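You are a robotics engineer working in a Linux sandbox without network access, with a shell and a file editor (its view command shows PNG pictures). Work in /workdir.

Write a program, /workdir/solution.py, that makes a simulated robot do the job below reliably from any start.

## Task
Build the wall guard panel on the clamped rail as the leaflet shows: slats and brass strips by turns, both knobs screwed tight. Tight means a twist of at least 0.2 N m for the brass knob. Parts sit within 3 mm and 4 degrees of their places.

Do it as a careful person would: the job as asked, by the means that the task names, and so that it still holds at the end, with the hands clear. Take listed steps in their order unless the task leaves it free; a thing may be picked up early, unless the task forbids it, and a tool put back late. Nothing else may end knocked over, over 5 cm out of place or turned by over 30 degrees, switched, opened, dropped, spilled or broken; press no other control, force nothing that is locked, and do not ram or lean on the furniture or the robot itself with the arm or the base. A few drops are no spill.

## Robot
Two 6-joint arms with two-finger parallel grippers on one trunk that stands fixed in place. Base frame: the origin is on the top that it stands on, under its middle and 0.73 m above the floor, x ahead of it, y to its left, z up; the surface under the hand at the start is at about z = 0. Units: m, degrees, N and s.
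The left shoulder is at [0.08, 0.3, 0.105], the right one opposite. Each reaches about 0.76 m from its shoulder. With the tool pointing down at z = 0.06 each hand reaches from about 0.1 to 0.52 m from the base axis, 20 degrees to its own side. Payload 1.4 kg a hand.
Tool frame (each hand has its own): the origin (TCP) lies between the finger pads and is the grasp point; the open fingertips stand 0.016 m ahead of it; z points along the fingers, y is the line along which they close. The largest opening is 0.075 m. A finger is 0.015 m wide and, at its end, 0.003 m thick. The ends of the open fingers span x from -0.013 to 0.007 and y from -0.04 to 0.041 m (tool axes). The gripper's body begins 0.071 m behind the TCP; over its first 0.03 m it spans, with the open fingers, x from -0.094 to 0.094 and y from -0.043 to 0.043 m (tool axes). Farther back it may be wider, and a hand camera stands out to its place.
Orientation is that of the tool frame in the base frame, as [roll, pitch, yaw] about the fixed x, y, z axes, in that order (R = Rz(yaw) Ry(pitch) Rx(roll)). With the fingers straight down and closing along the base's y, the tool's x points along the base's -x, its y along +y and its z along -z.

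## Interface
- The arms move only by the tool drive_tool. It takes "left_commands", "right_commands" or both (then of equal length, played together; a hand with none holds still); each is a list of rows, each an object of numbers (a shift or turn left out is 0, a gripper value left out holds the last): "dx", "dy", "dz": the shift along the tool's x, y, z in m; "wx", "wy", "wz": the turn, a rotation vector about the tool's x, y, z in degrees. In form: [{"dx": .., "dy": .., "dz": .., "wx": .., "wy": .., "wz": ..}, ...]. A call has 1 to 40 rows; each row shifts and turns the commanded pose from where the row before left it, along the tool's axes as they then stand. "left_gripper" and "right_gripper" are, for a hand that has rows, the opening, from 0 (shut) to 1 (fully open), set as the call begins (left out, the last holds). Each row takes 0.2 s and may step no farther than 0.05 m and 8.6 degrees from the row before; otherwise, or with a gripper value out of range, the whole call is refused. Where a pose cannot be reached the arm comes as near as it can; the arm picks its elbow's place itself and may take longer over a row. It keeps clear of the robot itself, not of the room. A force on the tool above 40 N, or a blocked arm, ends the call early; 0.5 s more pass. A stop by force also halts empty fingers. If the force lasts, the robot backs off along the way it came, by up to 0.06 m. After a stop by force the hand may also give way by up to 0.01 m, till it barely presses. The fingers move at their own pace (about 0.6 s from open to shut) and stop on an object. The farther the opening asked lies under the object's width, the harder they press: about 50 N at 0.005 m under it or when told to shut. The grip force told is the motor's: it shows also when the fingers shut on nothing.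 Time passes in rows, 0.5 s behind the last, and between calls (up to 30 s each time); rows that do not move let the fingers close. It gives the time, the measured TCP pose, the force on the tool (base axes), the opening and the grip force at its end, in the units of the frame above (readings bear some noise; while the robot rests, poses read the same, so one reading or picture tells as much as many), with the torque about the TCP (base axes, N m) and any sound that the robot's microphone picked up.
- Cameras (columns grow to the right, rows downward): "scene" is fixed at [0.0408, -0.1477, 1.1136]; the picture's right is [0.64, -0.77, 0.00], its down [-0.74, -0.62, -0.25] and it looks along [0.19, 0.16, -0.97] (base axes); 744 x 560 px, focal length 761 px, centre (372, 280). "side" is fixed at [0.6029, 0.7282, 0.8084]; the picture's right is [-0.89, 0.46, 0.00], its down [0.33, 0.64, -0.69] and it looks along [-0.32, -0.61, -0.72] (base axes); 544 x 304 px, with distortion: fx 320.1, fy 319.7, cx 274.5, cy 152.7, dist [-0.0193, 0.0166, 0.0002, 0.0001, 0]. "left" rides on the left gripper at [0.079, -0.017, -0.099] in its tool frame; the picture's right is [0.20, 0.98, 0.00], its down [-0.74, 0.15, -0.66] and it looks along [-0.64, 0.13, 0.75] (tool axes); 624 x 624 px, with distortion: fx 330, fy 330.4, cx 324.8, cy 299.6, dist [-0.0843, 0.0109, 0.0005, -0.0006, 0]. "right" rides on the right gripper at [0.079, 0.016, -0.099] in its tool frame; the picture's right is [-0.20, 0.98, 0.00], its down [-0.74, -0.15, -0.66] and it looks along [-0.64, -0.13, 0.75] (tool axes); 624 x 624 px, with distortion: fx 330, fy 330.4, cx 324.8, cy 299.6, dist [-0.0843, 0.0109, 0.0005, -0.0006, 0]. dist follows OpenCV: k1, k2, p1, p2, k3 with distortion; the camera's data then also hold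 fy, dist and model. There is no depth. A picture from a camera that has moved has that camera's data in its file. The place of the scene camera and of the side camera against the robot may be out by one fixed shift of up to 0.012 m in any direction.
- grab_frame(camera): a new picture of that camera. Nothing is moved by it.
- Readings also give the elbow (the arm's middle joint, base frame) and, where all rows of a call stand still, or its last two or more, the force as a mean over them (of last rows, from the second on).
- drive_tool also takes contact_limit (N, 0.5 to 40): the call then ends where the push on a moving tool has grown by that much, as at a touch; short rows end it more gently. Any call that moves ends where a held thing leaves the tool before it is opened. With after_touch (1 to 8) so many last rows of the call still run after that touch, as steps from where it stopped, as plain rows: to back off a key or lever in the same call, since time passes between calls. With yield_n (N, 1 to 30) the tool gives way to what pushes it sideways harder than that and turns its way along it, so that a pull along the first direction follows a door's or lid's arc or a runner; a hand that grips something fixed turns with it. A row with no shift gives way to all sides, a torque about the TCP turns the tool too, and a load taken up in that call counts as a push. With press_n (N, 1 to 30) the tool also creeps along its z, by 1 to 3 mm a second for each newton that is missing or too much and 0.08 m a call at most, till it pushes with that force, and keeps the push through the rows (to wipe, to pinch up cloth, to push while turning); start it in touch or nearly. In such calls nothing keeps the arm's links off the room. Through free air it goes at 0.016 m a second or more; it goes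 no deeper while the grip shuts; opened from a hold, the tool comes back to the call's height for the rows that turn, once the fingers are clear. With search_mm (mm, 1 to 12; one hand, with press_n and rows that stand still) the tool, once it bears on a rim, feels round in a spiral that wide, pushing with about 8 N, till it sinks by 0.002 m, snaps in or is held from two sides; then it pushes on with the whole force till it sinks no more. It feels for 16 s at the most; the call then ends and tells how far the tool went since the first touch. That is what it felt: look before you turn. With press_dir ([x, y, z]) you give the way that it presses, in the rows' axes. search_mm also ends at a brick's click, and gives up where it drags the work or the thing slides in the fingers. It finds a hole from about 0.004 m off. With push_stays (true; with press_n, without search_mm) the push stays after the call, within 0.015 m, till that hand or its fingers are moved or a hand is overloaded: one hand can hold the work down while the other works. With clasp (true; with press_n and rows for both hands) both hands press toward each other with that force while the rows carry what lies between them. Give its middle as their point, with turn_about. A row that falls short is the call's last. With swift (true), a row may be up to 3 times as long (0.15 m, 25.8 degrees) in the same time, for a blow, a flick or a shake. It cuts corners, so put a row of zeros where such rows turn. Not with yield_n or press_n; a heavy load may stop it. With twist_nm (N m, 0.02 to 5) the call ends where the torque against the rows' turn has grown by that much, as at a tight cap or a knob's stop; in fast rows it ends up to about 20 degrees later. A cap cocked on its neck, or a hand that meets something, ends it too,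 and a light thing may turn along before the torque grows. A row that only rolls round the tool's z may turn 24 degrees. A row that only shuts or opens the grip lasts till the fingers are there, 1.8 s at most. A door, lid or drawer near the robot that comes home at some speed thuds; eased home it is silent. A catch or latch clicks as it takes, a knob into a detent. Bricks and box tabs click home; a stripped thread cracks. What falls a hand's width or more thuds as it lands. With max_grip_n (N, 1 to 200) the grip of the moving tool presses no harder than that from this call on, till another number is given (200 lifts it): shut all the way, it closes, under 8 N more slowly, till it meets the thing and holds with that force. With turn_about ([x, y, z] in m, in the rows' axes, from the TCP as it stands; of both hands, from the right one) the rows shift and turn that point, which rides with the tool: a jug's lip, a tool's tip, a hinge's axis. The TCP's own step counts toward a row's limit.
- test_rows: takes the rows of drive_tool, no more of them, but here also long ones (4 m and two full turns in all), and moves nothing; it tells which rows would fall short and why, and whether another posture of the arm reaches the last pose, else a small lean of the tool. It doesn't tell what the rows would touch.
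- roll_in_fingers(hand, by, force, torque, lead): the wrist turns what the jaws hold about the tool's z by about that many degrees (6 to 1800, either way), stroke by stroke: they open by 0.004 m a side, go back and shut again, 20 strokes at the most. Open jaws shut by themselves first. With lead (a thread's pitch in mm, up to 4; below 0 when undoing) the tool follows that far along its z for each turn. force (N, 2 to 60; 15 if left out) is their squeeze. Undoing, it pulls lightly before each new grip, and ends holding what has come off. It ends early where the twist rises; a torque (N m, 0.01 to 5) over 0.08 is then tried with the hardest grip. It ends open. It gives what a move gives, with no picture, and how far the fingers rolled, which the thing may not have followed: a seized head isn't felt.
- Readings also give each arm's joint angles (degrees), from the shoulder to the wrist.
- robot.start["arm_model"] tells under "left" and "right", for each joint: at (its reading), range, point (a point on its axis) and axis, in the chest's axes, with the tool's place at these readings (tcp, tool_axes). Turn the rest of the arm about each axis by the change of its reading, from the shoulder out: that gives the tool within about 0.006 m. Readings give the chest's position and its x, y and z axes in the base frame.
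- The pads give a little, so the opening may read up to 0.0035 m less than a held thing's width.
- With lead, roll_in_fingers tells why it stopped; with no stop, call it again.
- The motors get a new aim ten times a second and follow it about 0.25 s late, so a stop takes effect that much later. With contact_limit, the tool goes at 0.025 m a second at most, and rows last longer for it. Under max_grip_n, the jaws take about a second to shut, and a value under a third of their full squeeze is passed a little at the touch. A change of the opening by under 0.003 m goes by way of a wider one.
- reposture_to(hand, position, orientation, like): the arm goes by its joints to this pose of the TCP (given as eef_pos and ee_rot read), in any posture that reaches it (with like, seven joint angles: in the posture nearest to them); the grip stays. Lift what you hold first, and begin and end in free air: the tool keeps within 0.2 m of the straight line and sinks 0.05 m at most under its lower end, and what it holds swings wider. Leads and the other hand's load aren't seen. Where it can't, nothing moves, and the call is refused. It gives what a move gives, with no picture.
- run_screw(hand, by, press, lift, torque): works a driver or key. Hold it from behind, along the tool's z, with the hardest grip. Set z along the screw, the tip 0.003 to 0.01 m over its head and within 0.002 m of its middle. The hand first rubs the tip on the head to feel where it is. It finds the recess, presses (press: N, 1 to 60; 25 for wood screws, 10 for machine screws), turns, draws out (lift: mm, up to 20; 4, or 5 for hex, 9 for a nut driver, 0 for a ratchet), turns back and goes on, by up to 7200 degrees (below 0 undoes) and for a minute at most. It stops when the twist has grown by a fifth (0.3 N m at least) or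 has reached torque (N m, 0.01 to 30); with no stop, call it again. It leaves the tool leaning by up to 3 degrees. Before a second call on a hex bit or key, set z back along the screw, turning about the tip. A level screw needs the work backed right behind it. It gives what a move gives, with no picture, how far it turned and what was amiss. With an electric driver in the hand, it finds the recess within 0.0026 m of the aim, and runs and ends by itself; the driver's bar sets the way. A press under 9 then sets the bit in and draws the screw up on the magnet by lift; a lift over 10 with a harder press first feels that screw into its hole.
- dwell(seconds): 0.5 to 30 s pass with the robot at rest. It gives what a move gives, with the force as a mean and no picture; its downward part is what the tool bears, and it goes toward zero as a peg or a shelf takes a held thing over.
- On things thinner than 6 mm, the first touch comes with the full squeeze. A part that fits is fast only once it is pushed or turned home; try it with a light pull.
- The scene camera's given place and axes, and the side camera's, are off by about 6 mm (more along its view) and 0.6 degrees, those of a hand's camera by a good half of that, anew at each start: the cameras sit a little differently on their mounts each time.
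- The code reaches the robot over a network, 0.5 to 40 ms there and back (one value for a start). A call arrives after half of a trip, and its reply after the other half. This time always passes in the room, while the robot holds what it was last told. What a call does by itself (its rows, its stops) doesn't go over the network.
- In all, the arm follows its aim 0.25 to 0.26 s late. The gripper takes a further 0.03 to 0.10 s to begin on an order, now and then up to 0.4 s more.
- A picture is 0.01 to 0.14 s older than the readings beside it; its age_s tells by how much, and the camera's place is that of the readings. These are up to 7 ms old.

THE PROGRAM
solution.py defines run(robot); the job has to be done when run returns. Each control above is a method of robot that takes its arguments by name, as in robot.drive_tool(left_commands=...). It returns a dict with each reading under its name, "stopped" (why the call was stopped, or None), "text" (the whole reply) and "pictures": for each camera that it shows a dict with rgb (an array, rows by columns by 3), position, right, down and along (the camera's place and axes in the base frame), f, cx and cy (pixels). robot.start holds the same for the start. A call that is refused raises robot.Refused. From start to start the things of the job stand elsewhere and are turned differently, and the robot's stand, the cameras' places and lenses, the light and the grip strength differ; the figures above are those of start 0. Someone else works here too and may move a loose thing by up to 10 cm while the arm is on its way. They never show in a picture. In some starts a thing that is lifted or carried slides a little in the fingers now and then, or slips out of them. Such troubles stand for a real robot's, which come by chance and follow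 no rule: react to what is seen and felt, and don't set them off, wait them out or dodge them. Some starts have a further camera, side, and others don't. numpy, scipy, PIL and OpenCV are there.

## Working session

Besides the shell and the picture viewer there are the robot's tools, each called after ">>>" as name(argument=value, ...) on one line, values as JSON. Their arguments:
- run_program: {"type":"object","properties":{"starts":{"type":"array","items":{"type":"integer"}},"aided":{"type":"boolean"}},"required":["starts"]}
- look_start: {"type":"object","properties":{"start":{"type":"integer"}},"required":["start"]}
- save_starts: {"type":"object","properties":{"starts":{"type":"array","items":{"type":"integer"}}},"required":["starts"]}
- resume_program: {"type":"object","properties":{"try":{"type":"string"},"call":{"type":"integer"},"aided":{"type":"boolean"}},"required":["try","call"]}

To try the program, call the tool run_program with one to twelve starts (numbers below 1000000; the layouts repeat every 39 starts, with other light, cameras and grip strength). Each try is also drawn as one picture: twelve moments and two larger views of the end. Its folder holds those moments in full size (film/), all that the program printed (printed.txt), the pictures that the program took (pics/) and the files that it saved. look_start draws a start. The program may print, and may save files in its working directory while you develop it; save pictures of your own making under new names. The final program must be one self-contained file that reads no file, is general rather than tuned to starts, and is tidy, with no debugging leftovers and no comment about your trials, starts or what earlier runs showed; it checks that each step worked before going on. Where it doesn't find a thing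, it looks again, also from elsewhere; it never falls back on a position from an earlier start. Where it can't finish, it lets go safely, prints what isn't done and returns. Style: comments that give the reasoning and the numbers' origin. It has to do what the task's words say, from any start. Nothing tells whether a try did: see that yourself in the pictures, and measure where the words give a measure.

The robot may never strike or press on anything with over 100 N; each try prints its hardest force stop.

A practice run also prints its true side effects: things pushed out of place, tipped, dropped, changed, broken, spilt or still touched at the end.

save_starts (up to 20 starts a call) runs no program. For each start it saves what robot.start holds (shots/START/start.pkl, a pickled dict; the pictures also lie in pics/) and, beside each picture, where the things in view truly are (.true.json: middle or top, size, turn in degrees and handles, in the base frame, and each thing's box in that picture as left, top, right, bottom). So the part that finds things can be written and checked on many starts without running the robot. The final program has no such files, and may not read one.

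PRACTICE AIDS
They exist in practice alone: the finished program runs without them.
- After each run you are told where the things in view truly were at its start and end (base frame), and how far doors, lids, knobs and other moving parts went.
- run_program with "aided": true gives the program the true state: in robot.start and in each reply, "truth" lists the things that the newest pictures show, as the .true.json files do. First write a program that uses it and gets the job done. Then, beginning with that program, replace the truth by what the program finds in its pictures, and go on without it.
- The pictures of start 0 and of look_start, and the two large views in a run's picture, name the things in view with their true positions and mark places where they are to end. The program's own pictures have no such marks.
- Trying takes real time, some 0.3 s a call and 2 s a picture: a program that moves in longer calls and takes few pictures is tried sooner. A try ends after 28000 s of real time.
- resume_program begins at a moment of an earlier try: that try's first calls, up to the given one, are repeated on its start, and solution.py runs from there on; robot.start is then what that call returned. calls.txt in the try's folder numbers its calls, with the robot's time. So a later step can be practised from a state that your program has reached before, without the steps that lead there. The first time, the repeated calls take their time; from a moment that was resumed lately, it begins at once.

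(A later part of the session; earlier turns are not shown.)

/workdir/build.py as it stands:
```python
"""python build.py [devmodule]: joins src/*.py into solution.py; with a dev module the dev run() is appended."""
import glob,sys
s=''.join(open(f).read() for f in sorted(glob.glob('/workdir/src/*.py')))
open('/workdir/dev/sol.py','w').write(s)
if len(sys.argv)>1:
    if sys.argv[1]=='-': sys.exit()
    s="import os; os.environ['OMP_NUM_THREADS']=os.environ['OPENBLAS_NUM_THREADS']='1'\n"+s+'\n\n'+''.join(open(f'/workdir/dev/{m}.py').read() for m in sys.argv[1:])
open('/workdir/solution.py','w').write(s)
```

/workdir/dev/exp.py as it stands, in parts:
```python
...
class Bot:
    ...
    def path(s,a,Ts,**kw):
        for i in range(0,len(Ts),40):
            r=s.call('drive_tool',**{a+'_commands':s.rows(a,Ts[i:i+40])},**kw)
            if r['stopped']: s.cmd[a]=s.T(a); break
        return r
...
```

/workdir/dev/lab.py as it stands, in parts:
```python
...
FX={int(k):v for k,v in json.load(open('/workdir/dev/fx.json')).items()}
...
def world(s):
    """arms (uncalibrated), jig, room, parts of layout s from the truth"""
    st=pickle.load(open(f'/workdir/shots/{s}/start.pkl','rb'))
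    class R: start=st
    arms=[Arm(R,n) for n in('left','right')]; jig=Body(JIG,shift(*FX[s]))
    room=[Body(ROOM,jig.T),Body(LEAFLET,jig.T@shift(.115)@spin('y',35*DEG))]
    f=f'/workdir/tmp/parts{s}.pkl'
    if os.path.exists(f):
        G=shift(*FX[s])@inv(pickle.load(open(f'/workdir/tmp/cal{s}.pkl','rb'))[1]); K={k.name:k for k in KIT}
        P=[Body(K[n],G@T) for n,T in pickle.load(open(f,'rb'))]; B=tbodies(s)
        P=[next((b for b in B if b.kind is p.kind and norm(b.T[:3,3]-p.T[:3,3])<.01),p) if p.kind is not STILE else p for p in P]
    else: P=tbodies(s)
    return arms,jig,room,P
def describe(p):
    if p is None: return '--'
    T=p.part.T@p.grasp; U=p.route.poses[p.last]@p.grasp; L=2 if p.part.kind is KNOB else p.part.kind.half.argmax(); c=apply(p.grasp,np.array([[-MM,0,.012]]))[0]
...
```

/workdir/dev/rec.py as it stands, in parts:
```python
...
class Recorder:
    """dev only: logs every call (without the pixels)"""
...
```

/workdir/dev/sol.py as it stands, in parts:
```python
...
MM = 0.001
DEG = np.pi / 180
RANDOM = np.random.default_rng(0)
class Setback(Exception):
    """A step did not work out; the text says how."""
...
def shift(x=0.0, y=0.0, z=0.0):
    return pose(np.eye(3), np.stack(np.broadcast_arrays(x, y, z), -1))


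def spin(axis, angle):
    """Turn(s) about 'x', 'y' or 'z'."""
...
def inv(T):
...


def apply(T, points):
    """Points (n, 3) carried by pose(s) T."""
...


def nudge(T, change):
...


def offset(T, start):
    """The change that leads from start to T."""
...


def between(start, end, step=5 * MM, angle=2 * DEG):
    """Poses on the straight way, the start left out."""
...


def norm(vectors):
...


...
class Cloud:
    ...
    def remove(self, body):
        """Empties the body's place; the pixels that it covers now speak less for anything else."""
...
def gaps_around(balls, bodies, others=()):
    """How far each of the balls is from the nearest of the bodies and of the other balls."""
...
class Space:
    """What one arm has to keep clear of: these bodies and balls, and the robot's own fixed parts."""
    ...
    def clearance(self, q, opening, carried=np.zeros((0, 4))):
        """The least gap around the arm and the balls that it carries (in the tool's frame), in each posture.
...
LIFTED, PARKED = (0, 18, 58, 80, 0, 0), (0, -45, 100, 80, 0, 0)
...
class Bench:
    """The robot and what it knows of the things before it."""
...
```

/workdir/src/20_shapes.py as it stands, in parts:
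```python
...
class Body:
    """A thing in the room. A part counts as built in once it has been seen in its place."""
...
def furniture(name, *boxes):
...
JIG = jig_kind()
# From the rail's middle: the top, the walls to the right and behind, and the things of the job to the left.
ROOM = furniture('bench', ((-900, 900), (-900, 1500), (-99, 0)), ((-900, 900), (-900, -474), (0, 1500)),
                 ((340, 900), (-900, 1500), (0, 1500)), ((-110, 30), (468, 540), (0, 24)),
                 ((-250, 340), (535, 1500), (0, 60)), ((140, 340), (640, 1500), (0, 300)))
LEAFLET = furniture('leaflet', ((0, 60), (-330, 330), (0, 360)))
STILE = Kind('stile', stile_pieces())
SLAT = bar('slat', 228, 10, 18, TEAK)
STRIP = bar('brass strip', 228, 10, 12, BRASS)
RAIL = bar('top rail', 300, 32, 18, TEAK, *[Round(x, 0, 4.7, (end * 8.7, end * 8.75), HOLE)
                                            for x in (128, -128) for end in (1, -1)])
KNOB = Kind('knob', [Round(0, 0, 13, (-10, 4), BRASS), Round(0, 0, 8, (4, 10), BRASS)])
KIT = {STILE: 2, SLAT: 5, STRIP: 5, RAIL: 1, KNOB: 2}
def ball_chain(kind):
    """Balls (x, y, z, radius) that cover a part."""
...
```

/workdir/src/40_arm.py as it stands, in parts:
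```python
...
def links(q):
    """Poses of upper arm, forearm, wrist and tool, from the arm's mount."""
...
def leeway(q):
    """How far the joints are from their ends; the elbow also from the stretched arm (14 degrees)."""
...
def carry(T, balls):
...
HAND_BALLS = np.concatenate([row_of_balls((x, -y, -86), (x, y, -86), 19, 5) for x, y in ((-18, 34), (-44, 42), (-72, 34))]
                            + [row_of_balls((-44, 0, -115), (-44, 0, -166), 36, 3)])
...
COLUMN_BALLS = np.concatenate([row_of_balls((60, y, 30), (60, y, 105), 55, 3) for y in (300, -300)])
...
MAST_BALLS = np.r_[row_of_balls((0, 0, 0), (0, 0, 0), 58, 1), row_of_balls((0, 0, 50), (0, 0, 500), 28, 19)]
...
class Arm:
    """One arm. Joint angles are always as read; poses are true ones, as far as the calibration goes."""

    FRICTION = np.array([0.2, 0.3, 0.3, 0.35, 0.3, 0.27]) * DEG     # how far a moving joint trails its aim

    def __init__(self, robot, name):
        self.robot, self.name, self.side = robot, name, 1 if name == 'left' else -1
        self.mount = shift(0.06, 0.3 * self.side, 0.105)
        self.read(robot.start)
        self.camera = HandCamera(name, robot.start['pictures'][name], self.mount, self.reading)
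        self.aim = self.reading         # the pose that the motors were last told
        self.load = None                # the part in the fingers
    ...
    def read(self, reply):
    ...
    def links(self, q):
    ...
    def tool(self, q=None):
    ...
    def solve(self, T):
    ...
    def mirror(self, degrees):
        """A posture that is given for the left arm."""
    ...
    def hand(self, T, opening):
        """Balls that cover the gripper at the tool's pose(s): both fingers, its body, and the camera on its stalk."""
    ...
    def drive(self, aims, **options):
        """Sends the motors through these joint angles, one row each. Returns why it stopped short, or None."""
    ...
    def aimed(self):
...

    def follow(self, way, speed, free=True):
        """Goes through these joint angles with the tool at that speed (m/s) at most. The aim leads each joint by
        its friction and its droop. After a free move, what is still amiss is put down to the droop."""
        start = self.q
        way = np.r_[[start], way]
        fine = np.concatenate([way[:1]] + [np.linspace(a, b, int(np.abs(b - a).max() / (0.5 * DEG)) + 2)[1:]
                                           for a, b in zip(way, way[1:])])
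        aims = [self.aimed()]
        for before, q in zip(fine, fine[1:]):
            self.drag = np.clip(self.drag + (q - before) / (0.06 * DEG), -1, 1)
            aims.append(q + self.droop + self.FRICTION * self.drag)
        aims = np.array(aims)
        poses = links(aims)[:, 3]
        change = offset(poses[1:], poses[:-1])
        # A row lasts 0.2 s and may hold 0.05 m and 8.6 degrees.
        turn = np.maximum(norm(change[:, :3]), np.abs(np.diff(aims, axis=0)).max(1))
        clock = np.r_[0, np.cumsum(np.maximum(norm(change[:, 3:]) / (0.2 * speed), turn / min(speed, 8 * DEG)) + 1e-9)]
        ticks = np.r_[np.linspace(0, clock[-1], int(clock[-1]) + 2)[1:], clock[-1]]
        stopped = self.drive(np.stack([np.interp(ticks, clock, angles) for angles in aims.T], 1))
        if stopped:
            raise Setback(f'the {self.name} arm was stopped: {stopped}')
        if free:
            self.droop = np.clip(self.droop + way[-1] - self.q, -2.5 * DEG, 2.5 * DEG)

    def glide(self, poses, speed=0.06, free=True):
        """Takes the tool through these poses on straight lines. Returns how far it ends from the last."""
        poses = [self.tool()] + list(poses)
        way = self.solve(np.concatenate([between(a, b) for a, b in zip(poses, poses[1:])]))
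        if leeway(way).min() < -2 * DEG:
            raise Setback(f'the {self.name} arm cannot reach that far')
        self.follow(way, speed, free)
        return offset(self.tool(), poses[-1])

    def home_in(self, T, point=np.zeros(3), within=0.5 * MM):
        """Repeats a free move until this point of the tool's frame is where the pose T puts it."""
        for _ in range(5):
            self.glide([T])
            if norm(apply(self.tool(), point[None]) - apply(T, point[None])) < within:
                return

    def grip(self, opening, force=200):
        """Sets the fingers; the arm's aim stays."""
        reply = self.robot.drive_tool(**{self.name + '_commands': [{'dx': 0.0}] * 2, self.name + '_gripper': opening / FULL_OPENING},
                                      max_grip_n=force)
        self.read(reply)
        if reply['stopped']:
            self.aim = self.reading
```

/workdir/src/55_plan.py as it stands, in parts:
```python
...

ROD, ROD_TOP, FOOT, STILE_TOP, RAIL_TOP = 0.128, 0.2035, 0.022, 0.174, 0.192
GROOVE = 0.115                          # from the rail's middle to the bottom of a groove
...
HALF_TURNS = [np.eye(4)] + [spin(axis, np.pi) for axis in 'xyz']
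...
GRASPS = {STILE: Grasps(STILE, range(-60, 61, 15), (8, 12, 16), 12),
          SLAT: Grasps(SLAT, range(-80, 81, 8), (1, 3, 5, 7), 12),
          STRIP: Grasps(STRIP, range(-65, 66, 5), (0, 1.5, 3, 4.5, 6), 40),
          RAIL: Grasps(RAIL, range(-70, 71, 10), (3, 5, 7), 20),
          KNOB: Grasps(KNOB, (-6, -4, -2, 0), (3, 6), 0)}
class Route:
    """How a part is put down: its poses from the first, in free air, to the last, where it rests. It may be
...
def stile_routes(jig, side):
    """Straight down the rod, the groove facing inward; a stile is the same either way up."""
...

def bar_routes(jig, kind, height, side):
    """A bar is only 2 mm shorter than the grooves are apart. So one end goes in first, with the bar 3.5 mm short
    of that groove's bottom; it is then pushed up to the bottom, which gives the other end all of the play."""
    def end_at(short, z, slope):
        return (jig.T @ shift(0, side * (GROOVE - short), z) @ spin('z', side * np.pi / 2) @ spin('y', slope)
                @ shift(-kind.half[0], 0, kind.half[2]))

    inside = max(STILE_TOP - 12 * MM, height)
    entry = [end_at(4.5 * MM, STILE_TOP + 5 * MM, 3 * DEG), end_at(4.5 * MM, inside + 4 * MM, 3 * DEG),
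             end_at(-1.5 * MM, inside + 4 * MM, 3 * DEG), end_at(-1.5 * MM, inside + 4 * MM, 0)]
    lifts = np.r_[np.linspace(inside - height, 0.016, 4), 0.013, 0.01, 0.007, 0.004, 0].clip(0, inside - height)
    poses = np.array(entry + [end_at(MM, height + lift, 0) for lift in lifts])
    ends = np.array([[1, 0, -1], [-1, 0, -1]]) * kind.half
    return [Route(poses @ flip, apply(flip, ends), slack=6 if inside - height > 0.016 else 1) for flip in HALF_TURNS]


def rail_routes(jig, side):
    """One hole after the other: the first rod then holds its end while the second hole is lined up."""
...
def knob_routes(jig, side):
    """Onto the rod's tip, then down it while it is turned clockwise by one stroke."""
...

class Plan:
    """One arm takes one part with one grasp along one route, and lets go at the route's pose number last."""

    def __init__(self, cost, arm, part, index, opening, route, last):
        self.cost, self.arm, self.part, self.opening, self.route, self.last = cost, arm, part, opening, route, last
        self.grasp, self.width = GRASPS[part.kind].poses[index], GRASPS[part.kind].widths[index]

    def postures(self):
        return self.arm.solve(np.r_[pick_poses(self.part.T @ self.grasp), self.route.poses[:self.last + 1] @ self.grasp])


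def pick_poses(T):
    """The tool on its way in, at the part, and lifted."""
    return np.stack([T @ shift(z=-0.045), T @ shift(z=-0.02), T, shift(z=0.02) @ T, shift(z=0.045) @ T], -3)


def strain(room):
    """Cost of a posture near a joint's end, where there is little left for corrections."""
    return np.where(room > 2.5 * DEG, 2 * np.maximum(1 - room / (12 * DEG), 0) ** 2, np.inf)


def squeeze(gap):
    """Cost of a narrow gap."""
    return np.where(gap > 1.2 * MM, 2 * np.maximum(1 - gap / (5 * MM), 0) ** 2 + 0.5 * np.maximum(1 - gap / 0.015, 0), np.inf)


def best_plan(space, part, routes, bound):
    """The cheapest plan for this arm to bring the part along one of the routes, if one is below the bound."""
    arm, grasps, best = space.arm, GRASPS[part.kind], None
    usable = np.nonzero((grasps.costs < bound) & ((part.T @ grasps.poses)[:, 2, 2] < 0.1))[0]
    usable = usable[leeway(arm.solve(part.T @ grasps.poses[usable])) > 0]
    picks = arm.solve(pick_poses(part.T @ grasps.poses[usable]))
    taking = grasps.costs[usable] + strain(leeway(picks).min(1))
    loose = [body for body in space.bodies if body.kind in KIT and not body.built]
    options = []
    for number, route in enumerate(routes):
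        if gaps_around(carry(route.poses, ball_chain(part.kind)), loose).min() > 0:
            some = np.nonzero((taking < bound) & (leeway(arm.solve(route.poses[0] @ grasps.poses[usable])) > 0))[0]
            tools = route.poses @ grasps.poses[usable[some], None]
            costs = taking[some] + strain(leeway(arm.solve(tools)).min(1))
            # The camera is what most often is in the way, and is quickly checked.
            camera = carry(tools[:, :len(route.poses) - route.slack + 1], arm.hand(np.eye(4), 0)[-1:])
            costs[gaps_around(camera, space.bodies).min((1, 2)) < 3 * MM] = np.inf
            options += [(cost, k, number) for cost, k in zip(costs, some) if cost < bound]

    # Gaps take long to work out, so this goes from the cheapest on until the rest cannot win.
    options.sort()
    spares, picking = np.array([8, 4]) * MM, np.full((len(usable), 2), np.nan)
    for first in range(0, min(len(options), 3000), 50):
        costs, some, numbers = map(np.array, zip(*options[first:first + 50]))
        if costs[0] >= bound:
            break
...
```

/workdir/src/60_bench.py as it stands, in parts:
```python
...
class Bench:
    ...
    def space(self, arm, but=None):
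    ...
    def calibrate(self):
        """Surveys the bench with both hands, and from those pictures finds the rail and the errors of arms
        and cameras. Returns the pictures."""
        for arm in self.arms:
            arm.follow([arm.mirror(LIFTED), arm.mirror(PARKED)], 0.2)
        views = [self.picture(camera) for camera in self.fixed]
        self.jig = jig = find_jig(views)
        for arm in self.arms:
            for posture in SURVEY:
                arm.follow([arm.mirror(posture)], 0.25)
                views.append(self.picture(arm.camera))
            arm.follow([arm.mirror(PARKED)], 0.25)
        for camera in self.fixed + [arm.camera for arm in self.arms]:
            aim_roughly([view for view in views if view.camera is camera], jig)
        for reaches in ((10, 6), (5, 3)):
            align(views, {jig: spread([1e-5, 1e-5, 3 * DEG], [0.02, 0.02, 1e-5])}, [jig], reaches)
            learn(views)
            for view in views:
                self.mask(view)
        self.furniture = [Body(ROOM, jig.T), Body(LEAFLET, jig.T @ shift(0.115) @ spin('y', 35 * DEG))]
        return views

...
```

```bash
cd /workdir && python - <<'E'
import re
s=open('src/40_arm.py').read()
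a=s.index('    def follow('); b=s.index('    def grip(')
s=s[:a]+'''    def follow(self, way, speed, free=True):
        """Goes through these joint angles with the tool at that speed (m/s) at most. The aim leads each joint by
        its friction and its droop. After a free move, what is still amiss is put down to the droop."""
        way = np.r_[[self.q], way]
        fine = np.concatenate([way[:1]] + [np.linspace(a, b, int(np.abs(b - a).max() / (0.5 * DEG)) + 2)[1:]
                                           for a, b in zip(way, way[1:])])
        aims = [self.aimed()]
        for before, q in zip(fine, fine[1:]):
            self.drag = np.clip(self.drag + (q - before) / self.EASE, -1, 1)
            aims.append(q + self.droop + self.FRICTION * self.drag)
        aims = np.array(aims)
        poses = links(aims)[:, 3]
        change = offset(poses[1:], poses[:-1])
        turn = np.maximum(norm(change[:, :3]), np.abs(np.diff(aims, axis=0)).max(1))
        length = np.r_[0, np.cumsum(np.maximum(norm(change[:, 3:]), 0.2 * turn) + 1e-9)]
        # The arm trembles the more the faster it goes, so the last rows halve down to a creep. A row lasts
        # 0.2 s and may turn 8.6 degrees.
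        stride = min(0.2 * speed, 0.2 * 8 * DEG)
        left = np.r_[0, np.cumsum(np.minimum(stride, 0.15 * MM * 2.0 ** np.minimum(np.arange(2000) / self.TAIL, 20)))]
        left = left[:max(np.searchsorted(left, length[-1]), 3) + 1]
        ticks = length[-1] * (1 - left[-2::-1] / left[-1])
        stopped = self.drive(np.stack([np.interp(ticks, length, angles) for angles in aims.T], 1))
        if stopped:
            raise Setback(f'the {self.name} arm was stopped: {stopped}')
        if free:
            self.droop = np.clip(self.droop + self.GAIN * (way[-1] - self.q), -2.5 * DEG, 2.5 * DEG)

    def glide(self, poses, speed=0.06, free=True):
        """Takes the tool through these poses on straight lines. Returns how far it ends from the last."""
        poses = [self.tool()] + list(poses)
        way = self.solve(np.concatenate([between(a, b) for a, b in zip(poses, poses[1:])]))
        if leeway(way).min() < -2 * DEG:
            raise Setback(f'the {self.name} arm cannot reach that far')
        self.follow(way, speed, free)
        return offset(self.tool(), poses[-1])

    def home_in(self, T, point=np.zeros(3), within=0.5 * MM):
        """Repeats a free move until this point of the tool's frame is where the pose T puts it."""
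        for _ in range(5):
            self.glide([T])
            if norm(apply(self.tool(), point[None]) - apply(T, point[None])) < within:
                return

'''+s[b:]
s=s.replace("    FRICTION = np.array([0.2, 0.3, 0.3, 0.35, 0.3, 0.27]) * DEG ","    EASE, TAIL, GAIN = 0.15 * DEG, 1, 0.6\n    FRICTION = np.array([0.13, 0.22, 0.2, 0.2, 0.25, 0.2]) * DEG ")
open('src/40_arm.py','w').write(s)
E
cat > dev/x3.py <<'E'
def run(robot):
    robot=Recorder(robot); job=Bench(robot); rng=np.random.default_rng(1); out={}
    for arm in job.arms: arm.follow([arm.mirror(LIFTED), arm.mirror(PARKED)], 0.2)
    arm=job.arms[0]; F0=Arm.FRICTION.copy()
    P=[arm.tool(np.array(q)*DEG) for q in [(-40,10,55,65,28,30),(-30,5,75,20,50,10)]]; print([p[:3,3] for p in P])
    arm.follow([arm.solve(P[0])],.2)
    for name,(f,ease,tail,gain) in dict(a=(1,.15,1,.6),b=(1,.15,2,.6),c=(.5,.15,1,.6),d=(1,.4,1,.4),e=(0,.15,1,.8),f=(1.3,.1,1.5,.3)).items():
        Arm.FRICTION=F0*f; Arm.EASE=ease*DEG; Arm.TAIL=tail; Arm.GAIN=gain; R=[]
        for rep in range(8):
            T=nudge(P[rep%2],rng.normal(0,[2*DEG]*3+[.005]*3)); arm.follow([arm.solve(T)],.15); r=[offset(arm.tool(),T)[3:]]
            for k in range(5): r.append(arm.glide([T])[3:])
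            r.append(arm.glide([shift(z=-.008)@T],.02,free=False)[3:]); R.append(r)
        R=np.array(R)/MM; print(name,'xy rms',np.sqrt((R[...,:2]**2).sum(-1).mean(0)).round(2),'z rms',np.sqrt((R[...,2]**2).mean(0)).round(2),robot.now,flush=True)
E
python build.py rec x3
```

```text
(no output)
```

>>> run_program(starts=[19,4])

```text
start 19: the program ran to its end; ended at 631 s after 339 calls; force stops 0; side effects: none; picture: runs/011_start19/film.png
truly, at the start (base frame, m): grooved stile middle [0.422, -0.147, 0.076], turned 91.0 degrees; grooved stile middle [0.405, -0.041, 0.076], turned -60.0 degrees; teak slat middle [0.297, 0.36, 0.009], turned 8.0 degrees; brass strip middle [0.256, -0.157, 0.006], turned 89.0 degrees; teak slat middle [0.305, 0.252, 0.015], turned 0.0 degrees; brass strip middle [0.305, -0.308, 0.012], turned 0.0 degrees; teak slat middle [0.305, 0.215, 0.015], turned 0.0 degrees; brass strip middle [0.305, -0.345, 0.012], turned 0.0 degrees; teak slat middle [0.305, 0.178, 0.015], turned 0.0 degrees; brass strip middle [0.305, -0.382, 0.012], turned 0.0 degrees; teak slat middle [0.311, 0.109, 0.009], turned -1.0 degrees; brass strip middle [0.367, -0.44, 0.006], turned -4.0 degrees; top rail middle [0.084, -0.049, 0.009], turned -89.0 degrees; brass knob middle [0.186, 0.02, 0.014], turned 127.0 degrees; brass knob middle [0.186, -0.068, 0.014], turned -16.0 degrees; plate nut middle [0.325, 0.415, 0.01], turned 90.0 degrees
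truly, at the end (base frame, m): grooved stile middle [0.422, -0.147, 0.076], turned 91.0 degrees; grooved stile middle [0.405, -0.041, 0.076], turned -60.0 degrees; teak slat middle [0.297, 0.36, 0.009], turned 8.0 degrees; brass strip middle [0.256, -0.157, 0.006], turned 89.0 degrees; teak slat middle [0.305, 0.252, 0.015], turned 0.0 degrees; brass strip middle [0.305, -0.308, 0.012], turned 0.0 degrees; teak slat middle [0.305, 0.215, 0.015], turned 0.0 degrees; brass strip middle [0.305, -0.345, 0.012], turned 0.0 degrees; teak slat middle [0.305, 0.178, 0.015], turned 0.0 degrees; brass strip middle [0.305, -0.382, 0.012], turned 0.0 degrees; teak slat middle [0.311, 0.109, 0.009], turned -1.0 degrees; brass strip middle [0.367, -0.44, 0.006], turned -4.0 degrees; top rail middle [0.084, -0.049, 0.009], turned -89.0 degrees; brass knob middle [0.186, 0.02, 0.014], turned 127.0 degrees; brass knob middle [0.186, -0.068, 0.014], turned -16.0 degrees; leaflet middle [0.555, -0.026, 0.133], turned -88.0 degrees
[array([ 0.34133173, -0.01216541,  0.34074853]), array([ 0.39057467, -0.0320637 ,  0.38950279])]
a xy rms [1.31 1.07 0.83 0.68 0.61 0.97 0.96] z rms [1.42 1.45 1.03 1.4  1.65 1.22 1.1 ] 111.0
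b xy rms [1.25 1.03 1.05 0.76 0.57 0.68 0.52] z rms [1.66 1.27 1.45 1.86 0.69 1.31 0.41] 237.9
c xy rms [1.33 0.84 0.89 0.95 0.62 0.89 0.88] z rms [1.46 1.11 0.79 1.05 0.81 1.21 1.71] 330.3
d xy rms [1.89 1.25 0.77 0.78 0.96 0.8  1.18] z rms [0.68 0.55 0.9  1.2  1.54 1.25 0.61] 421.7
e xy rms [1.97 0.84 0.81 1.   1.32 0.84 1.19] z rms [2.12 1.24 1.55 1.37 1.11 1.77 2.06] 514.1
f xy rms [1.8  1.11 1.18 0.72 0.79 1.02 0.98] z rms [3.17 1.41 1.68 1.01 0.9  1.08 0.7 ] 631.2

start 4: the program ran to its end; ended at 624 s after 339 calls; force stops 0; side effects: none; picture: runs/011_start4/film.png
truly, at the start (base frame, m): grooved stile middle [0.145, 0.05, 0.028], turned 177.0 degrees; grooved stile middle [0.502, -0.13, 0.076], turned 51.0 degrees; teak slat middle [0.405, 0.339, 0.015], turned 0.0 degrees; brass strip middle [0.405, -0.221, 0.012], turned 0.0 degrees; teak slat middle [0.382, 0.389, 0.009], turned 12.0 degrees; brass strip middle [0.405, -0.258, 0.012], turned 0.0 degrees; teak slat middle [0.405, 0.265, 0.015], turned 0.0 degrees; brass strip middle [0.405, -0.295, 0.012], turned 0.0 degrees; teak slat middle [0.311, 0.14, 0.009], turned 10.0 degrees; brass strip middle [0.405, -0.332, 0.012], turned 0.0 degrees; teak slat middle [0.405, 0.191, 0.015], turned 0.0 degrees; brass strip middle [0.425, -0.389, 0.006], turned 0.0 degrees; top rail middle [0.195, -0.076, 0.009], turned -93.0 degrees; brass knob middle [0.358, 0.055, 0.01], turned -31.0 degrees; brass knob middle [0.358, -0.024, 0.01], turned 39.0 degrees; plate nut middle [0.425, 0.465, 0.01], turned 90.0 degrees
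truly, at the end (base frame, m): grooved stile middle [0.145, 0.05, 0.028], turned 177.0 degrees; grooved stile middle [0.502, -0.13, 0.076], turned 51.0 degrees; teak slat middle [0.405, 0.339, 0.015], turned 0.0 degrees; brass strip middle [0.405, -0.221, 0.012], turned 0.0 degrees; teak slat middle [0.382, 0.389, 0.009], turned 12.0 degrees; brass strip middle [0.405, -0.258, 0.012], turned 0.0 degrees; teak slat middle [0.405, 0.265, 0.015], turned 0.0 degrees; brass strip middle [0.405, -0.295, 0.012], turned 0.0 degrees; teak slat middle [0.311, 0.14, 0.009], turned 10.0 degrees; brass strip middle [0.405, -0.332, 0.012], turned 0.0 degrees; teak slat middle [0.405, 0.191, 0.015], turned 0.0 degrees; brass strip middle [0.425, -0.389, 0.006], turned 0.0 degrees; top rail middle [0.195, -0.076, 0.009], turned -93.0 degrees; brass knob middle [0.358, 0.055, 0.01], turned -31.0 degrees; brass knob middle [0.358, -0.024, 0.01], turned 39.0 degrees; leaflet middle [0.661, -0.082, 0.133], turned -90.0 degrees
[array([ 0.34133173, -0.01216541,  0.34074853]), array([ 0.39057467, -0.0320637 ,  0.38950279])]
a xy rms [1.03 0.78 0.97 0.78 0.85 0.95 0.94] z rms [1.19 0.83 1.05 1.66 1.01 1.22 1.16] 107.7
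b xy rms [1.06 0.64 0.76 0.65 0.94 0.72 0.81] z rms [0.99 1.28 0.93 1.25 1.19 0.43 0.86] 233.3
c xy rms [1.17 0.58 0.64 0.87 0.7  0.59 0.53] z rms [1.05 1.12 0.87 1.31 0.91 0.98 0.92] 325.4
d xy rms [0.97 0.8  0.63 0.61 0.5  0.58 0.58] z rms [1.29 1.   0.95 0.7  0.43 1.42 0.92] 414.3
e xy rms [1.49 1.09 0.86 0.91 0.88 0.68 0.99] z rms [1.95 1.26 1.69 1.03 0.85 1.1  1.51] 506.2
f xy rms [1.44 0.9  0.69 0.84 1.   1.22 0.71] z rms [2.51 1.74 1.44 1.37 1.08 1.7  0.9 ] 624.2
```

```bash
cd /workdir && python - <<'E'
s=open('src/40_arm.py').read()
s=s.replace("    EASE, TAIL, GAIN = 0.15 * DEG, 1, 0.6\n    FRICTION = np.array([0.13, 0.22, 0.2, 0.2, 0.25, 0.2]) * DEG     #","    FRICTION = np.array([0.11, 0.18, 0.17, 0.17, 0.2, 0.17]) * DEG      #")
s=s.replace("(q - before) / self.EASE","(q - before) / (0.3 * DEG)").replace("self.GAIN * (way","0.5 * (way")
s=s.replace("""        # The arm trembles the more the faster it goes, so the last rows halve down to a creep. A row lasts
        # 0.2 s and may turn 8.6 degrees.
        stride = min(0.2 * speed, 0.2 * 8 * DEG)
        left = np.r_[0, np.cumsum(np.minimum(stride, 0.15 * MM * 2.0 ** np.minimum(np.arange(2000) / self.TAIL, 20)))]
""","""        # The arm trembles the more the faster it goes, so the last rows shrink to a creep. A row lasts
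        # 0.2 s and may turn 8.6 degrees.
        stride = min(0.2 * speed, 0.2 * 8 * DEG)
        left = np.r_[0, np.cumsum(np.minimum(stride, 0.15 * MM * 1.7 ** np.minimum(np.arange(2000), 20)))]
""")
a=s.index('    def home_in('); b=s.index('    def grip(')
s=s[:a]+'''    def home_in(self, T, point=np.zeros(3), within=0.5 * MM):
        """Repeats a free move until this point of the tool's frame is where the pose T puts it; the height
        may be off by twice as much."""
        for _ in range(8):
            self.glide([T])
            if norm((apply(self.tool(), point[None]) - apply(T, point[None])) * [1, 1, 0.5]) < within:
                return

'''+s[b:]
open('src/40_arm.py','w').write(s)
s=open('src/20_shapes.py').read()
s=s.replace("""# From the rail's middle: the top, the walls to the right and behind, and the things of the job to the left.
ROOM = furniture('bench', ((-900, 900), (-900, 1500), (-99, 0)), ((-900, 900), (-900, -474), (0, 1500)),
                 ((340, 900), (-900, 1500), (0, 1500)), ((-110, 30), (468, 540), (0, 24)),
                 ((-250, 340), (535, 1500), (0, 60)), ((140, 340), (640, 1500), (0, 300)))
""","""TABLE = furniture('table', ((-900, 900), (-900, 1500), (-99, 0)))
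# From the rail's middle: the walls to the right and behind, and the things of the job to the left.
ROOM = furniture('room', ((-900, 900), (-900, -474), (0, 1500)), ((340, 900), (-900, 1500), (0, 1500)),
                 ((-110, 30), (468, 540), (0, 24)), ((-250, 340), (535, 1500), (0, 60)), ((140, 340), (640, 1500), (0, 300)))
PANEL = furniture('finished panel', ((-16, 16), (-150, 150), (0, 194)))
""")
open('src/20_shapes.py','w').write(s)
s=open('src/60_bench.py').read()
s=s.replace("[Body(ROOM, jig.T), Body(LEAFLET","[Body(TABLE, jig.T), Body(ROOM, jig.T), Body(LEAFLET")
open('src/60_bench.py','w').write(s)
s=open('dev/lab.py').read()
s=s.replace("room=[Body(ROOM,jig.T),","room=[Body(TABLE,jig.T),Body(ROOM,jig.T),")
open('dev/lab.py','w').write(s)

s=open('src/55_plan.py').read()
s=s.replace("0.128, 0.2035, 0.022, 0.174, 0.192","0.128, 0.2035, 0.023, 0.175, 0.193")
s=s.replace("""    lifts = np.r_[np.linspace(inside - height, 0.016, 4), 0.013, 0.01, 0.007, 0.004, 0].clip(0, inside - height)
""","""    lifts = np.r_[np.linspace(inside - height, SLIDES[0], 3)[:-1], SLIDES].clip(0, inside - height)
""").replace("slack=6 if inside - height > 0.016 else 1)","len(SLIDES))")
s=s.replace("def bar_routes(","""# Where the hand cannot go all the way down, a bar slides the rest. It would take 78 mm of slant to leave a groove.
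SLIDES = np.array([48, 40, 32, 24, 18, 13, 9, 6, 3, 0]) * MM


def bar_routes(""")
a=s.index('class Plan:')
s=s[:a]+'''def pick_poses(T):
    """The tool on its way in, at the part, and lifted."""
    return np.stack([T @ shift(z=-0.045), T @ shift(z=-0.02), T, shift(z=0.02) @ T, shift(z=0.045) @ T], -3)


class Plan:
    """One arm takes one part with one grasp along one route, and lets go at the route's pose number last."""

    def __init__(self, cost, arm, part, index, spare, route, last):
        self.cost, self.arm, self.part, self.route, self.last = cost, arm, part, route, last
        self.grasp, self.width = GRASPS[part.kind].poses[index], GRASPS[part.kind].widths[index]
        self.opening = self.width + 2 * spare

    def postures(self):
        return self.arm.solve(np.r_[pick_poses(self.part.T @ self.grasp), self.route.poses[:self.last + 1] @ self.grasp])


def squeeze(gap):
    """Cost of a narrow gap."""
    return np.where(gap > 1.2 * MM, 2 * np.maximum(1 - gap / (5 * MM), 0) ** 2 + 0.5 * np.maximum(1 - gap / 0.015, 0), np.inf)


class Planner:
    """What it costs one arm to handle one kind of part. Grasps are given by their numbers. Costs that come
    from the joints are quick to work out, those from the gaps around the arm are slow."""

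    SPARES = np.array([8, 4]) * MM      # how far each open finger stands off the part

    def __init__(self, space, kind):
        self.space, self.arm, self.kind, self.grasps = space, space.arm, kind, GRASPS[kind]
        self.firm = np.nonzero(np.isfinite(self.grasps.costs))[0]
        self.corners = np.r_[HAND_BALLS[[0, 4, 10, 14]], self.arm.hand(np.eye(4), 0)[-1:]]

    def strain(self, tools):
        """Cost of passing these poses near a joint's end, where little is left for corrections."""
        room = leeway(self.arm.solve(tools)).min(-1)
        return np.where(room > 2.5 * DEG, 2 * np.maximum(1 - room / (12 * DEG), 0) ** 2, np.inf)

    def pick_strain(self, T, some):
        """Strain of taking the part from T, or of setting it down there."""
        tools = T @ self.grasps.poses[some]
        corners = carry(tools, self.corners)
        possible = (tools[..., 2, 2] < 0.1) & (corners[..., 2] - corners[..., 3] > 4 * MM).all(-1)
        possible[possible] = leeway(self.arm.solve(tools[possible])) > 0
        costs = np.full(possible.shape, np.inf)
        costs[possible] = self.strain(pick_poses(tools[possible]))
        return costs

    def pick_squeeze(self, T, some):
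        """Cost of the gaps there, for each of the spares."""
        q, widths = self.arm.solve(pick_poses(T @ self.grasps.poses[some])), self.grasps.widths[some, None]
        return np.stack([0.7 * k + squeeze(self.space.clearance(q, widths + 2 * spare).min(1))
                         for k, spare in enumerate(self.SPARES)], 1)

    def route_strain(self, routes, some):
        """Strain along each of the routes (rows), as far as the hand has to go."""
        costs = np.full((len(routes), len(some)), np.inf)
        loose = [body for body in self.space.bodies if body.kind in KIT and not body.built]
        for row, route in zip(costs, routes):
            if gaps_around(carry(route.poses, ball_chain(self.kind)), loose).min() > 0:
                near = np.nonzero(leeway(self.arm.solve(route.poses[0] @ self.grasps.poses[some])) > 0)[0]
                tools = route.poses[:len(route.poses) - route.slack + 1] @ self.grasps.poses[some[near], None]
                clear = gaps_around(carry(tools, self.corners), self.space.bodies).min((1, 2), initial=1) > 4 * MM
                row[near[clear]] = self.strain(tools[clear])
        return costs

    def route_squeeze(self, routes, some):
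        """Cost of the gaps and of the part's slide, for each place to let go at; one route for each grasp."""
        poses = np.array([route.poses for route in routes])
        q = self.arm.solve(poses @ self.grasps.poses[some, None])
        gaps = np.where(leeway(q) > 2.5 * DEG, self.space.clearance(np.nan_to_num(q), self.grasps.widths[some, None] + 8 * MM), 0)
        slides = poses[..., 2, 3] - poses[:, -1:, 2, 3]
        return (squeeze(np.minimum.accumulate(gaps, 1)) + 100 * slides)[:, -routes[0].slack:]

    def plan(self, part, routes, bound):
        """The cheapest plan to bring the part along one of the routes, if one is below the bound."""
        taking = self.grasps.costs[self.firm] + self.pick_strain(part.T, self.firm)
        usable, best = self.firm[taking < bound], None
        quick = taking[taking < bound] + self.route_strain(routes, usable)
        order = np.argsort(quick, None)[:3000]
        picking = np.full((len(usable), len(self.SPARES)), np.nan)
        # From the cheapest on, until the rest cannot win.
        for first in range(0, len(order), 50):
            numbers, some = np.unravel_index(order[first:first + 50], quick.shape)
            if quick[numbers[0], some[0]] >= bound:
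                break
            new = np.unique(some[np.isnan(picking[some, 0])])
            picking[new] = self.pick_squeeze(part.T, usable[new])
            costs = quick[numbers, some] + picking[some].min(1)
            costs, some, numbers = (a[costs < bound] for a in (costs, some, numbers))
            if len(costs):
                totals = costs[:, None] + self.route_squeeze([routes[k] for k in numbers], usable[some])
                if totals.min() < bound:
                    bound, (i, j) = totals.min(), np.unravel_index(totals.argmin(), totals.shape)
                    route = routes[numbers[i]]
                    best = Plan(bound, self.arm, part, usable[some[i]], self.SPARES[picking[some[i]].argmin()],
                                route, len(route.poses) - route.slack + j)
        return best

    @staticmethod
    def sample(costs, count):
        """Indices of some of the finite costs, the low ones more often, but of all sorts."""
        order = np.argsort(costs + RANDOM.exponential(6, costs.shape), None)
        return np.unravel_index(order[:min(count, np.isfinite(costs).sum())], costs.shape)

    def takers(self, T):
        """Some grasps that take the part from T, and their costs."""
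        costs = self.grasps.costs[self.firm] + self.pick_strain(T, self.firm)
        some, = self.sample(costs, 600)
        return self.firm[some], costs[some] + self.pick_squeeze(T, self.firm[some]).min(1)

    def placers(self, routes):
        """Some grasps that bring the part along one of the routes, and their costs."""
        costs = self.grasps.costs[self.firm] + self.route_strain(routes, self.firm)
        numbers, some = self.sample(costs, 500)
        if not len(some):
            return some, np.zeros(0)
        return self.firm[some], costs[numbers, some] + self.route_squeeze([routes[k] for k in numbers], self.firm[some]).min(1)


def free_places(space, kind, jig):
    """Poses in which the part can rest on the bare table, well apart from everything."""
    rests = {STILE: HALF_TURNS[:2] + list(spin('y', 90 * DEG) @ spin('z', np.arange(4) * 90 * DEG)),
             RAIL: HALF_TURNS[:2], KNOB: HALF_TURNS[:1]}.get(kind) or spin('x', np.arange(4) * 90 * DEG)
    rests = np.array([shift(z=-apply(rest, kind.box_corners[0])[:, 2].min()) @ rest for rest in rests])
    x, y, turn = RANDOM.uniform([0.1, jig.T[1, 3] - 0.42, 0], [jig.T[0, 3] + 0.1, jig.T[1, 3] + 0.42, 2 * np.pi], (40000, 3)).T
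    poses = shift(x, y) @ spin('z', turn) @ rests[RANDOM.integers(len(rests), size=len(x))]
    others = [body for body in space.bodies if body.kind is not TABLE]
    gaps = gaps_around(carry(poses, ball_chain(kind)), others, np.r_[MAST_BALLS, COLUMN_BALLS]).min(1)
    return poses[gaps > 0.012][:600]


def staging_plan(part, jig, takers, placers, bound):
    """The cheapest plan to set the part down at a place from which it can be taken better. Takers and placers
    are (planner, grasps, costs) for the two legs; the plan's cost is that of both."""
    places = free_places(placers[0][0].space, part.kind, jig)
    legs = []
    for leg in (takers, placers):
        leg = [(planner, some[costs < bound][:200], costs[costs < bound][:200]) for planner, some, costs in leg]
        legs.append([(planner, some, costs + planner.pick_strain(places[:, None], some)) for planner, some, costs in leg])
    quick, best = sum(np.min([costs.min(1, initial=np.inf) for _, _, costs in leg], 0) for leg in legs), None
    for k in np.argsort(quick)[:80]:
        if quick[k] >= bound:
            break
        winners = []
        for leg in legs:
            options = [(np.inf, None, None)]
            for planner, some, costs in leg:
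                top = np.argsort(costs[k])[:min(10, np.isfinite(costs[k]).sum())]
                options += zip(costs[k, top] + planner.pick_squeeze(places[k], some[top]).min(1), [planner] * 10, some[top])
            winners.append(min(options, key=lambda option: option[0]))
        (first, planner, index), (second, _, _) = winners
        if first + second < bound:
            bound, spare = first + second, planner.SPARES[planner.pick_squeeze(part.T, [index]).argmin()]
            best = Plan(bound, planner.arm, part, index, spare, Route(shift(z=[0.04, 0.005, 0]) @ places[k], builds=False), 2)
    return best
'''
open('src/55_plan.py','w').write(s)
E
cat > tmp/p1.py <<'E'
import sys; sys.path.insert(0,'/workdir/dev')
from lab import *
for s in map(int,sys.argv[1:]):
    arms,jig,room,P=world(s); t0=time.process_time(); o=[]
    def pl(p): return [Planner(Space(a,[jig]+room+[b for b in P if b is not p]),p.kind) for a in arms]
    def direct(parts,routes,bound=14):
        best=None
        for p in parts:
            for k in pl(p): best=k.plan(p,routes(k.arm),best.cost if best else bound) or best
        return best
    def staged(parts,routes,bound):
        best=None
        for p in parts:
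            K=pl(p); best=staging_plan(p,jig,[(k,*k.takers(p.T)) for k in K],[(k,*k.placers(routes(k.arm))) for k in K],best.cost if best else bound) or best
        return best
    def step(k,routes):
        L=[b for b in P if b.kind is k and not b.built]
        p=direct(L,routes)
        if p is None or p.cost>9:
            q=staged(L,routes,p.cost-1 if p else 25)
            if q: o.append('{'+describe(q)+(' vs %.1f'%p.cost if p else '')+'}'); q.part.T=q.route.poses[-1]; p=direct([q.part],routes)
        o.append(describe(p)+('' if p else f'[{k.name} '+' '.join(str(((b.T[:3,3]-jig.T[:3,3])/MM).round()) for b in L)+']'))
        b=p.part if p else L[0] if L else Body(k,np.eye(4))
        b.T=(p.route if p else routes(arms[0])[0]).poses[-1]; b.built=True
        if b not in P: P.append(b)
        return b
    sides=[1,-1]
    for _ in range(2):
        b=step(STILE,lambda a:[r for sd in sides for r in stile_routes(jig,sd)]); sides.remove(np.sign((inv(jig.T)@b.T)[1,3]))
    z=FOOT; o.append('\n   ')
    for k in [SLAT,STRIP]*5:
        step(k,lambda a:bar_routes(jig,k,z,a.side)); z+=2*k.half[2]
    o.append('\n   '); step(RAIL,lambda a:rail_routes(jig,a.side))
    sides=[1,-1]
    for _ in range(2):
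        b=step(KNOB,lambda a:[r for sd in sides for r in knob_routes(jig,sd)]); sides.remove(np.sign((inv(jig.T)@b.T)[1,3]))
    print(s,FX[s],' '.join(o),f't{time.process_time()-t0:.0f}',flush=True)
E
python build.py - && (timeout 550 python tmp/p1.py 0 1 2 3 > tmp/o1.txt 2>&1 & timeout 550 python tmp/p1.py 4 38 21 24 > tmp/o2.txt 2>&1; wait; cat tmp/o1.txt tmp/o2.txt)
```

```text
0 [0.375, 0.035] l0.9(t66/66 u5 w36) r1.5(t84/84 u30 w36) 
    l2.7(t36/36 u57 w10 fall3) r5.3(t36/36 u54 w10) l2.4(t30/30 u50 w10) r4.3(t0/90 u0 w12 fall13) l2.4(t30/30 u50 w10) r5.3(t36/36 u54 w10) l2.6(t36/36 u47 w10 fall3) r3.5(t30/30 u21 w10) l2.6(t30/30 u17 w10) l3.8(t30/30 u7 w10) 
    r2.7(t36/36 u1 w32) l3.1(t30/30 u1 w26) r3.1(t36/36 u1 w26) t16
1 [0.425, -0.015] l1.1(t72/72 u1 w28) {l1.8(t60/60 u6 w28)} l0.9(t60/60 u2 w36) 
    l3.9(t48/48 u62 w10 fall3) r5.1(t42/42 u59 w10) l3.9(t42/42 u58 w10) r5.1(t12/90 u16 w12 fall13) l3.9(t42/42 u58 w10) r5.7(t36/36 u52 w10 fall9) l2.6(t36/36 u47 w10 fall3) r3.7(t36/36 u27 w10) r2.9(t42/42 u26 w10) r4.2(t36/36 u2 w10 fall2) 
    r3.4(t42/42 u11 w32) r3.0(t30/30 u1 w26) l3.5(t36/36 u1 w26) t13
2 [0.425, -0.015] l0.9(t60/60 u2 w36) l2.8(t84/84 u60 w36) 
    l3.9(t48/48 u62 w10 fall3) r5.1(t42/42 u59 w10) l4.0(t42/42 u58 w10) r5.5(t42/42 u58 w10) l4.0(t42/42 u58 w10) r5.7(t36/36 u52 w10 fall9) l2.6(t36/36 u47 w10 fall3) r5.0(t36/36 u27 w10) l2.8(t36/36 u18 w10) r4.1(t36/36 u7 w10) 
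    l3.4(t42/42 u21 w32) r3.0(t30/30 u1 w26) l3.5(t36/36 u1 w26) t11
3 [0.425, -0.015] l0.9(t24/78 u2 w36) l1.3(t78/78 u28 w28) 
    l3.9(t48/48 u62 w10 fall3) r5.1(t42/42 u60 w10) l3.9(t42/42 u58 w10) r6.0(t42/42 u58 w10) l3.9(t42/42 u58 w10) r5.6(t24/90 u12 w12 fall13) l2.6(t36/36 u47 w10 fall3) r3.7(t36/36 u27 w10) l2.9(t42/42 u26 w10) {r7.0(t0/0 u5 w10)} r4.1(t36/36 u7 w10) 
    r3.4(t42/42 u11 w32) r3.1(t30/30 u1 w26) {r9.6(t12/12 u2 w26)} l3.5(t36/36 u1 w26) t22
4 [0.425, -0.015] l1.2(t14/72 u1 w28) {r2.2(t18/18 u8 w28)} l0.9(t60/60 u2 w36) 
    r3.7(t42/42 u62 w10) r5.6(t42/42 u58 w10) l4.0(t42/42 u58 w10) r5.6(t42/42 u58 w10) l3.6(t48/48 u62 w10) r5.6(t42/42 u58 w10) l2.6(t36/36 u47 w10 fall3) r3.7(t36/36 u27 w10) l2.0(t36/36 u15 w10) r4.1(t36/36 u2 w10) 
    r3.4(t42/42 u11 w32) r3.3(t30/30 u1 w26) l3.5(t36/36 u1 w26) t12
38 [0.425, -0.015] r0.9(t60/60 u2 w36) {r1.8(t42/42 u3 w36)} l0.9(t60/60 u2 w36) 
    l3.1(t48/48 u79 w10 fall3) r5.5(t42/42 u58 w10) l3.7(t48/48 u62 w10) r5.5(t42/42 u58 w10) l4.1(t42/42 u58 w10) r5.5(t42/42 u58 w10) l3.2(t36/36 u50 w10) r3.7(t36/36 u27 w10) l2.1(t36/36 u15 w10) r4.2(t36/36 u2 w10 fall2) 
    l3.4(t42/42 u21 w32) r3.3(t30/30 u1 w26) --[knob [ 40. 104.  10.]] t14
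21 [0.425, 0.035] l0.9(t60/60 u2 w36) l1.3(t1/84 u14 w36) 
    l2.9(t42/42 u63 w10 fall3) --[brass strip [  46. -413.    6.] [ -20. -243.   12.] [ -20. -280.   12.] [  -4. -361.   12.] [ -20. -206.   12.]] l3.3(t36/36 u57 w10) r8.6(t36/36 u52 w10 fall40) l3.3(t36/36 u57 w10) r5.8(t36/36 u47 w10 fall13) l2.8(t36/36 u47 w10 fall3) r3.8(t36/36 u27 w10) l2.8(t36/36 u10 w10) r2.8(t42/42 u7 w10) 
    l3.5(t42/42 u11 w32) l3.3(t30/30 u1 w26) --[knob ] t30
24 [0.325, 0.035] l0.9(t66/66 u3 w36) r2.3(t66/66 u2 w36) 
    l2.8(t36/36 u57 w10 fall3) r4.6(t30/30 u50 w10) l2.4(t24/24 u49 w10) r4.6(t30/30 u50 w10) l2.7(t24/24 u41 w10) r4.6(t30/30 u50 w10) l2.8(t24/24 u23 w10) r3.4(t24/24 u20 w10) l4.8(t0/90 u40 w18 fall13) r3.4(t24/24 u2 w10) 
    l2.5(t30/30 u1 w32) r3.1(t30/30 u1 w26) l3.5(t36/36 u1 w26) t15
```

```bash
cd /workdir && (timeout 570 python tmp/p1.py 5 6 7 8 9 10 11 12 13 14 15 16 17 18 19 > tmp/o1.txt 2>&1 & timeout 570 python tmp/p1.py 20 22 23 25 26 27 28 29 30 31 32 33 34 35 36 37 > tmp/o2.txt 2>&1; wait; cat tmp/o1.txt tmp/o2.txt | python -c "
import sys,re
t=sys.stdin.read().replace('\n    ',' ')
for l in t.split('\n'):
    it=re.findall(r'--\[.*?\]\]|--\[[a-z ]*\]|\{.*?\}|[lr]\d+\.\d\(.*?\)',l)
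    print(l[:20].split(']')[0]+']',' '.join(f'{i}:{x}' for i,x in enumerate(it) if x[0] in '-{' or float(x[1:x.index('(')])>6.5),l.split()[-1:] )
")
```

```text
5 [0.425, -0.015] 9:r6.6(t24/90 u37 w12 fall13) 11:{r7.0(t6/6 u0 w10)} ['t20']
6 [0.375, -0.015] 1:--[stile ] 11:{r7.9(t12/12 u1 w10)} ['t18']
7 [0.425, -0.015] 1:{r2.3(t18/60 u21 w36)} ['t12']
8 [0.425, -0.015] 14:--[knob [-36.  39.  10.]] ['t14']
9 [0.375, 0.035] 1:{l2.0(t18/18 u11 w36)} ['t16']
10 [0.375, 0.035] 1:{l1.8(t48/48 u8 w28)} 12:--[brass strip [-131. -420.    6.]] ['t21']
11 [0.375, 0.035] 1:{r1.8(t60/60 u4 w28)} ['t17']
12 [0.425, -0.015] 1:{l1.8(t36/36 u10 w28)} ['t11']
13 [0.425, -0.015]  ['t9']
14 [0.325, 0.035] 1:{l1.8(t30/30 u3 w36)} ['t16']
15 [0.425, -0.015]  ['t12']
16 [0.425, -0.015] 1:{r2.0(t6/6 u12 w28)} 12:--[brass strip [ -22. -429.    6.]] ['t21']
17 [0.425, -0.065] 1:{r1.8(t42/42 u6 w28)} 3:{l5.7(t0/0 u8 w10)} 6:{l5.4(t0/0 u0 w10)} 14:--[brass strip [ -39. -162.    5.]] ['t70']
18 [0.375, 0.035] 11:{r6.7(t0/0 u5 w10)} ['t24']
19 [0.325, -0.065]  ['t18']
20 [0.375, -0.165] 9:r6.6(t24/24 u53 w10) ['t10']
22 [0.375, -0.015]  ['t14']
23 [0.375, 0.035] 9:{r8.6(t0/0 u5 w10)} 12:{r6.7(t0/0 u10 w10)} 16:{r6.9(t6/6 u1 w26)} ['t36']
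25 [0.425, 0.035] 0:{l1.8(t0/0 u8 w28)} 6:l7.0(t36/36 u58 w10) 12:{r7.5(t12/12 u1 w10)} ['t21']
26 [0.375, 0.035]  ['t14']
27 [0.425, 0.035] 3:--[brass strip [ -39. -181.    6.] [ -20. -243.   12.] [ -20. -280.   12.] [ -11. -335.   12.] [ -99. -405.    6.]] 5:r8.6(t36/36 u52 w10 fall40) 11:{r7.0(t6/6 u0 w10)} ['t38']
28 [0.425, -0.115] 1:{l2.3(t60/60 u2 w28)} 5:{l5.3(t0/0 u0 w10)} 16:{r7.3(t24/24 u1 w26)} ['t35']
29 [0.425, -0.015] 1:{l1.8(t6/6 u12 w28)} ['t14']
30 [0.375, 0.035]  ['t15']
31 [0.425, 0.035] 3:--[brass strip [ -34. -171.    6.] [ -35. -206.   12.] [ -20. -280.   12.] [ -20. -317.   12.] [-105. -390.    6.]] 5:r9.0(t36/36 u46 w10 fall48) 11:{r8.1(t0/0 u10 w10)} ['t59']
32 [0.425, 0.035] 1:{r3.6(t36/36 u57 w28)} 4:r7.4(t0/90 u20 w12 fall32) 6:r9.0(t36/36 u46 w10 fall48) 12:--[brass strip [  22. -417.    6.]] 15:--[knob [47. 87. 12.]] ['t38']
33 [0.425, -0.015]  ['t9']
34 [0.425, -0.015] 11:{r7.1(t0/0 u5 w10)} ['t17']
35 [0.425, -0.015] 1:{l1.8(t36/36 u10 w28)} ['t13']
36 [0.375, 0.035] 11:{r6.3(t0/0 u0 w10)} ['t20']
37 [0.425, -0.015] 1:{l1.8(t6/6 u4 w28)} 12:{r7.2(t6/6 u0 w10)} ['t23']
]  []
```

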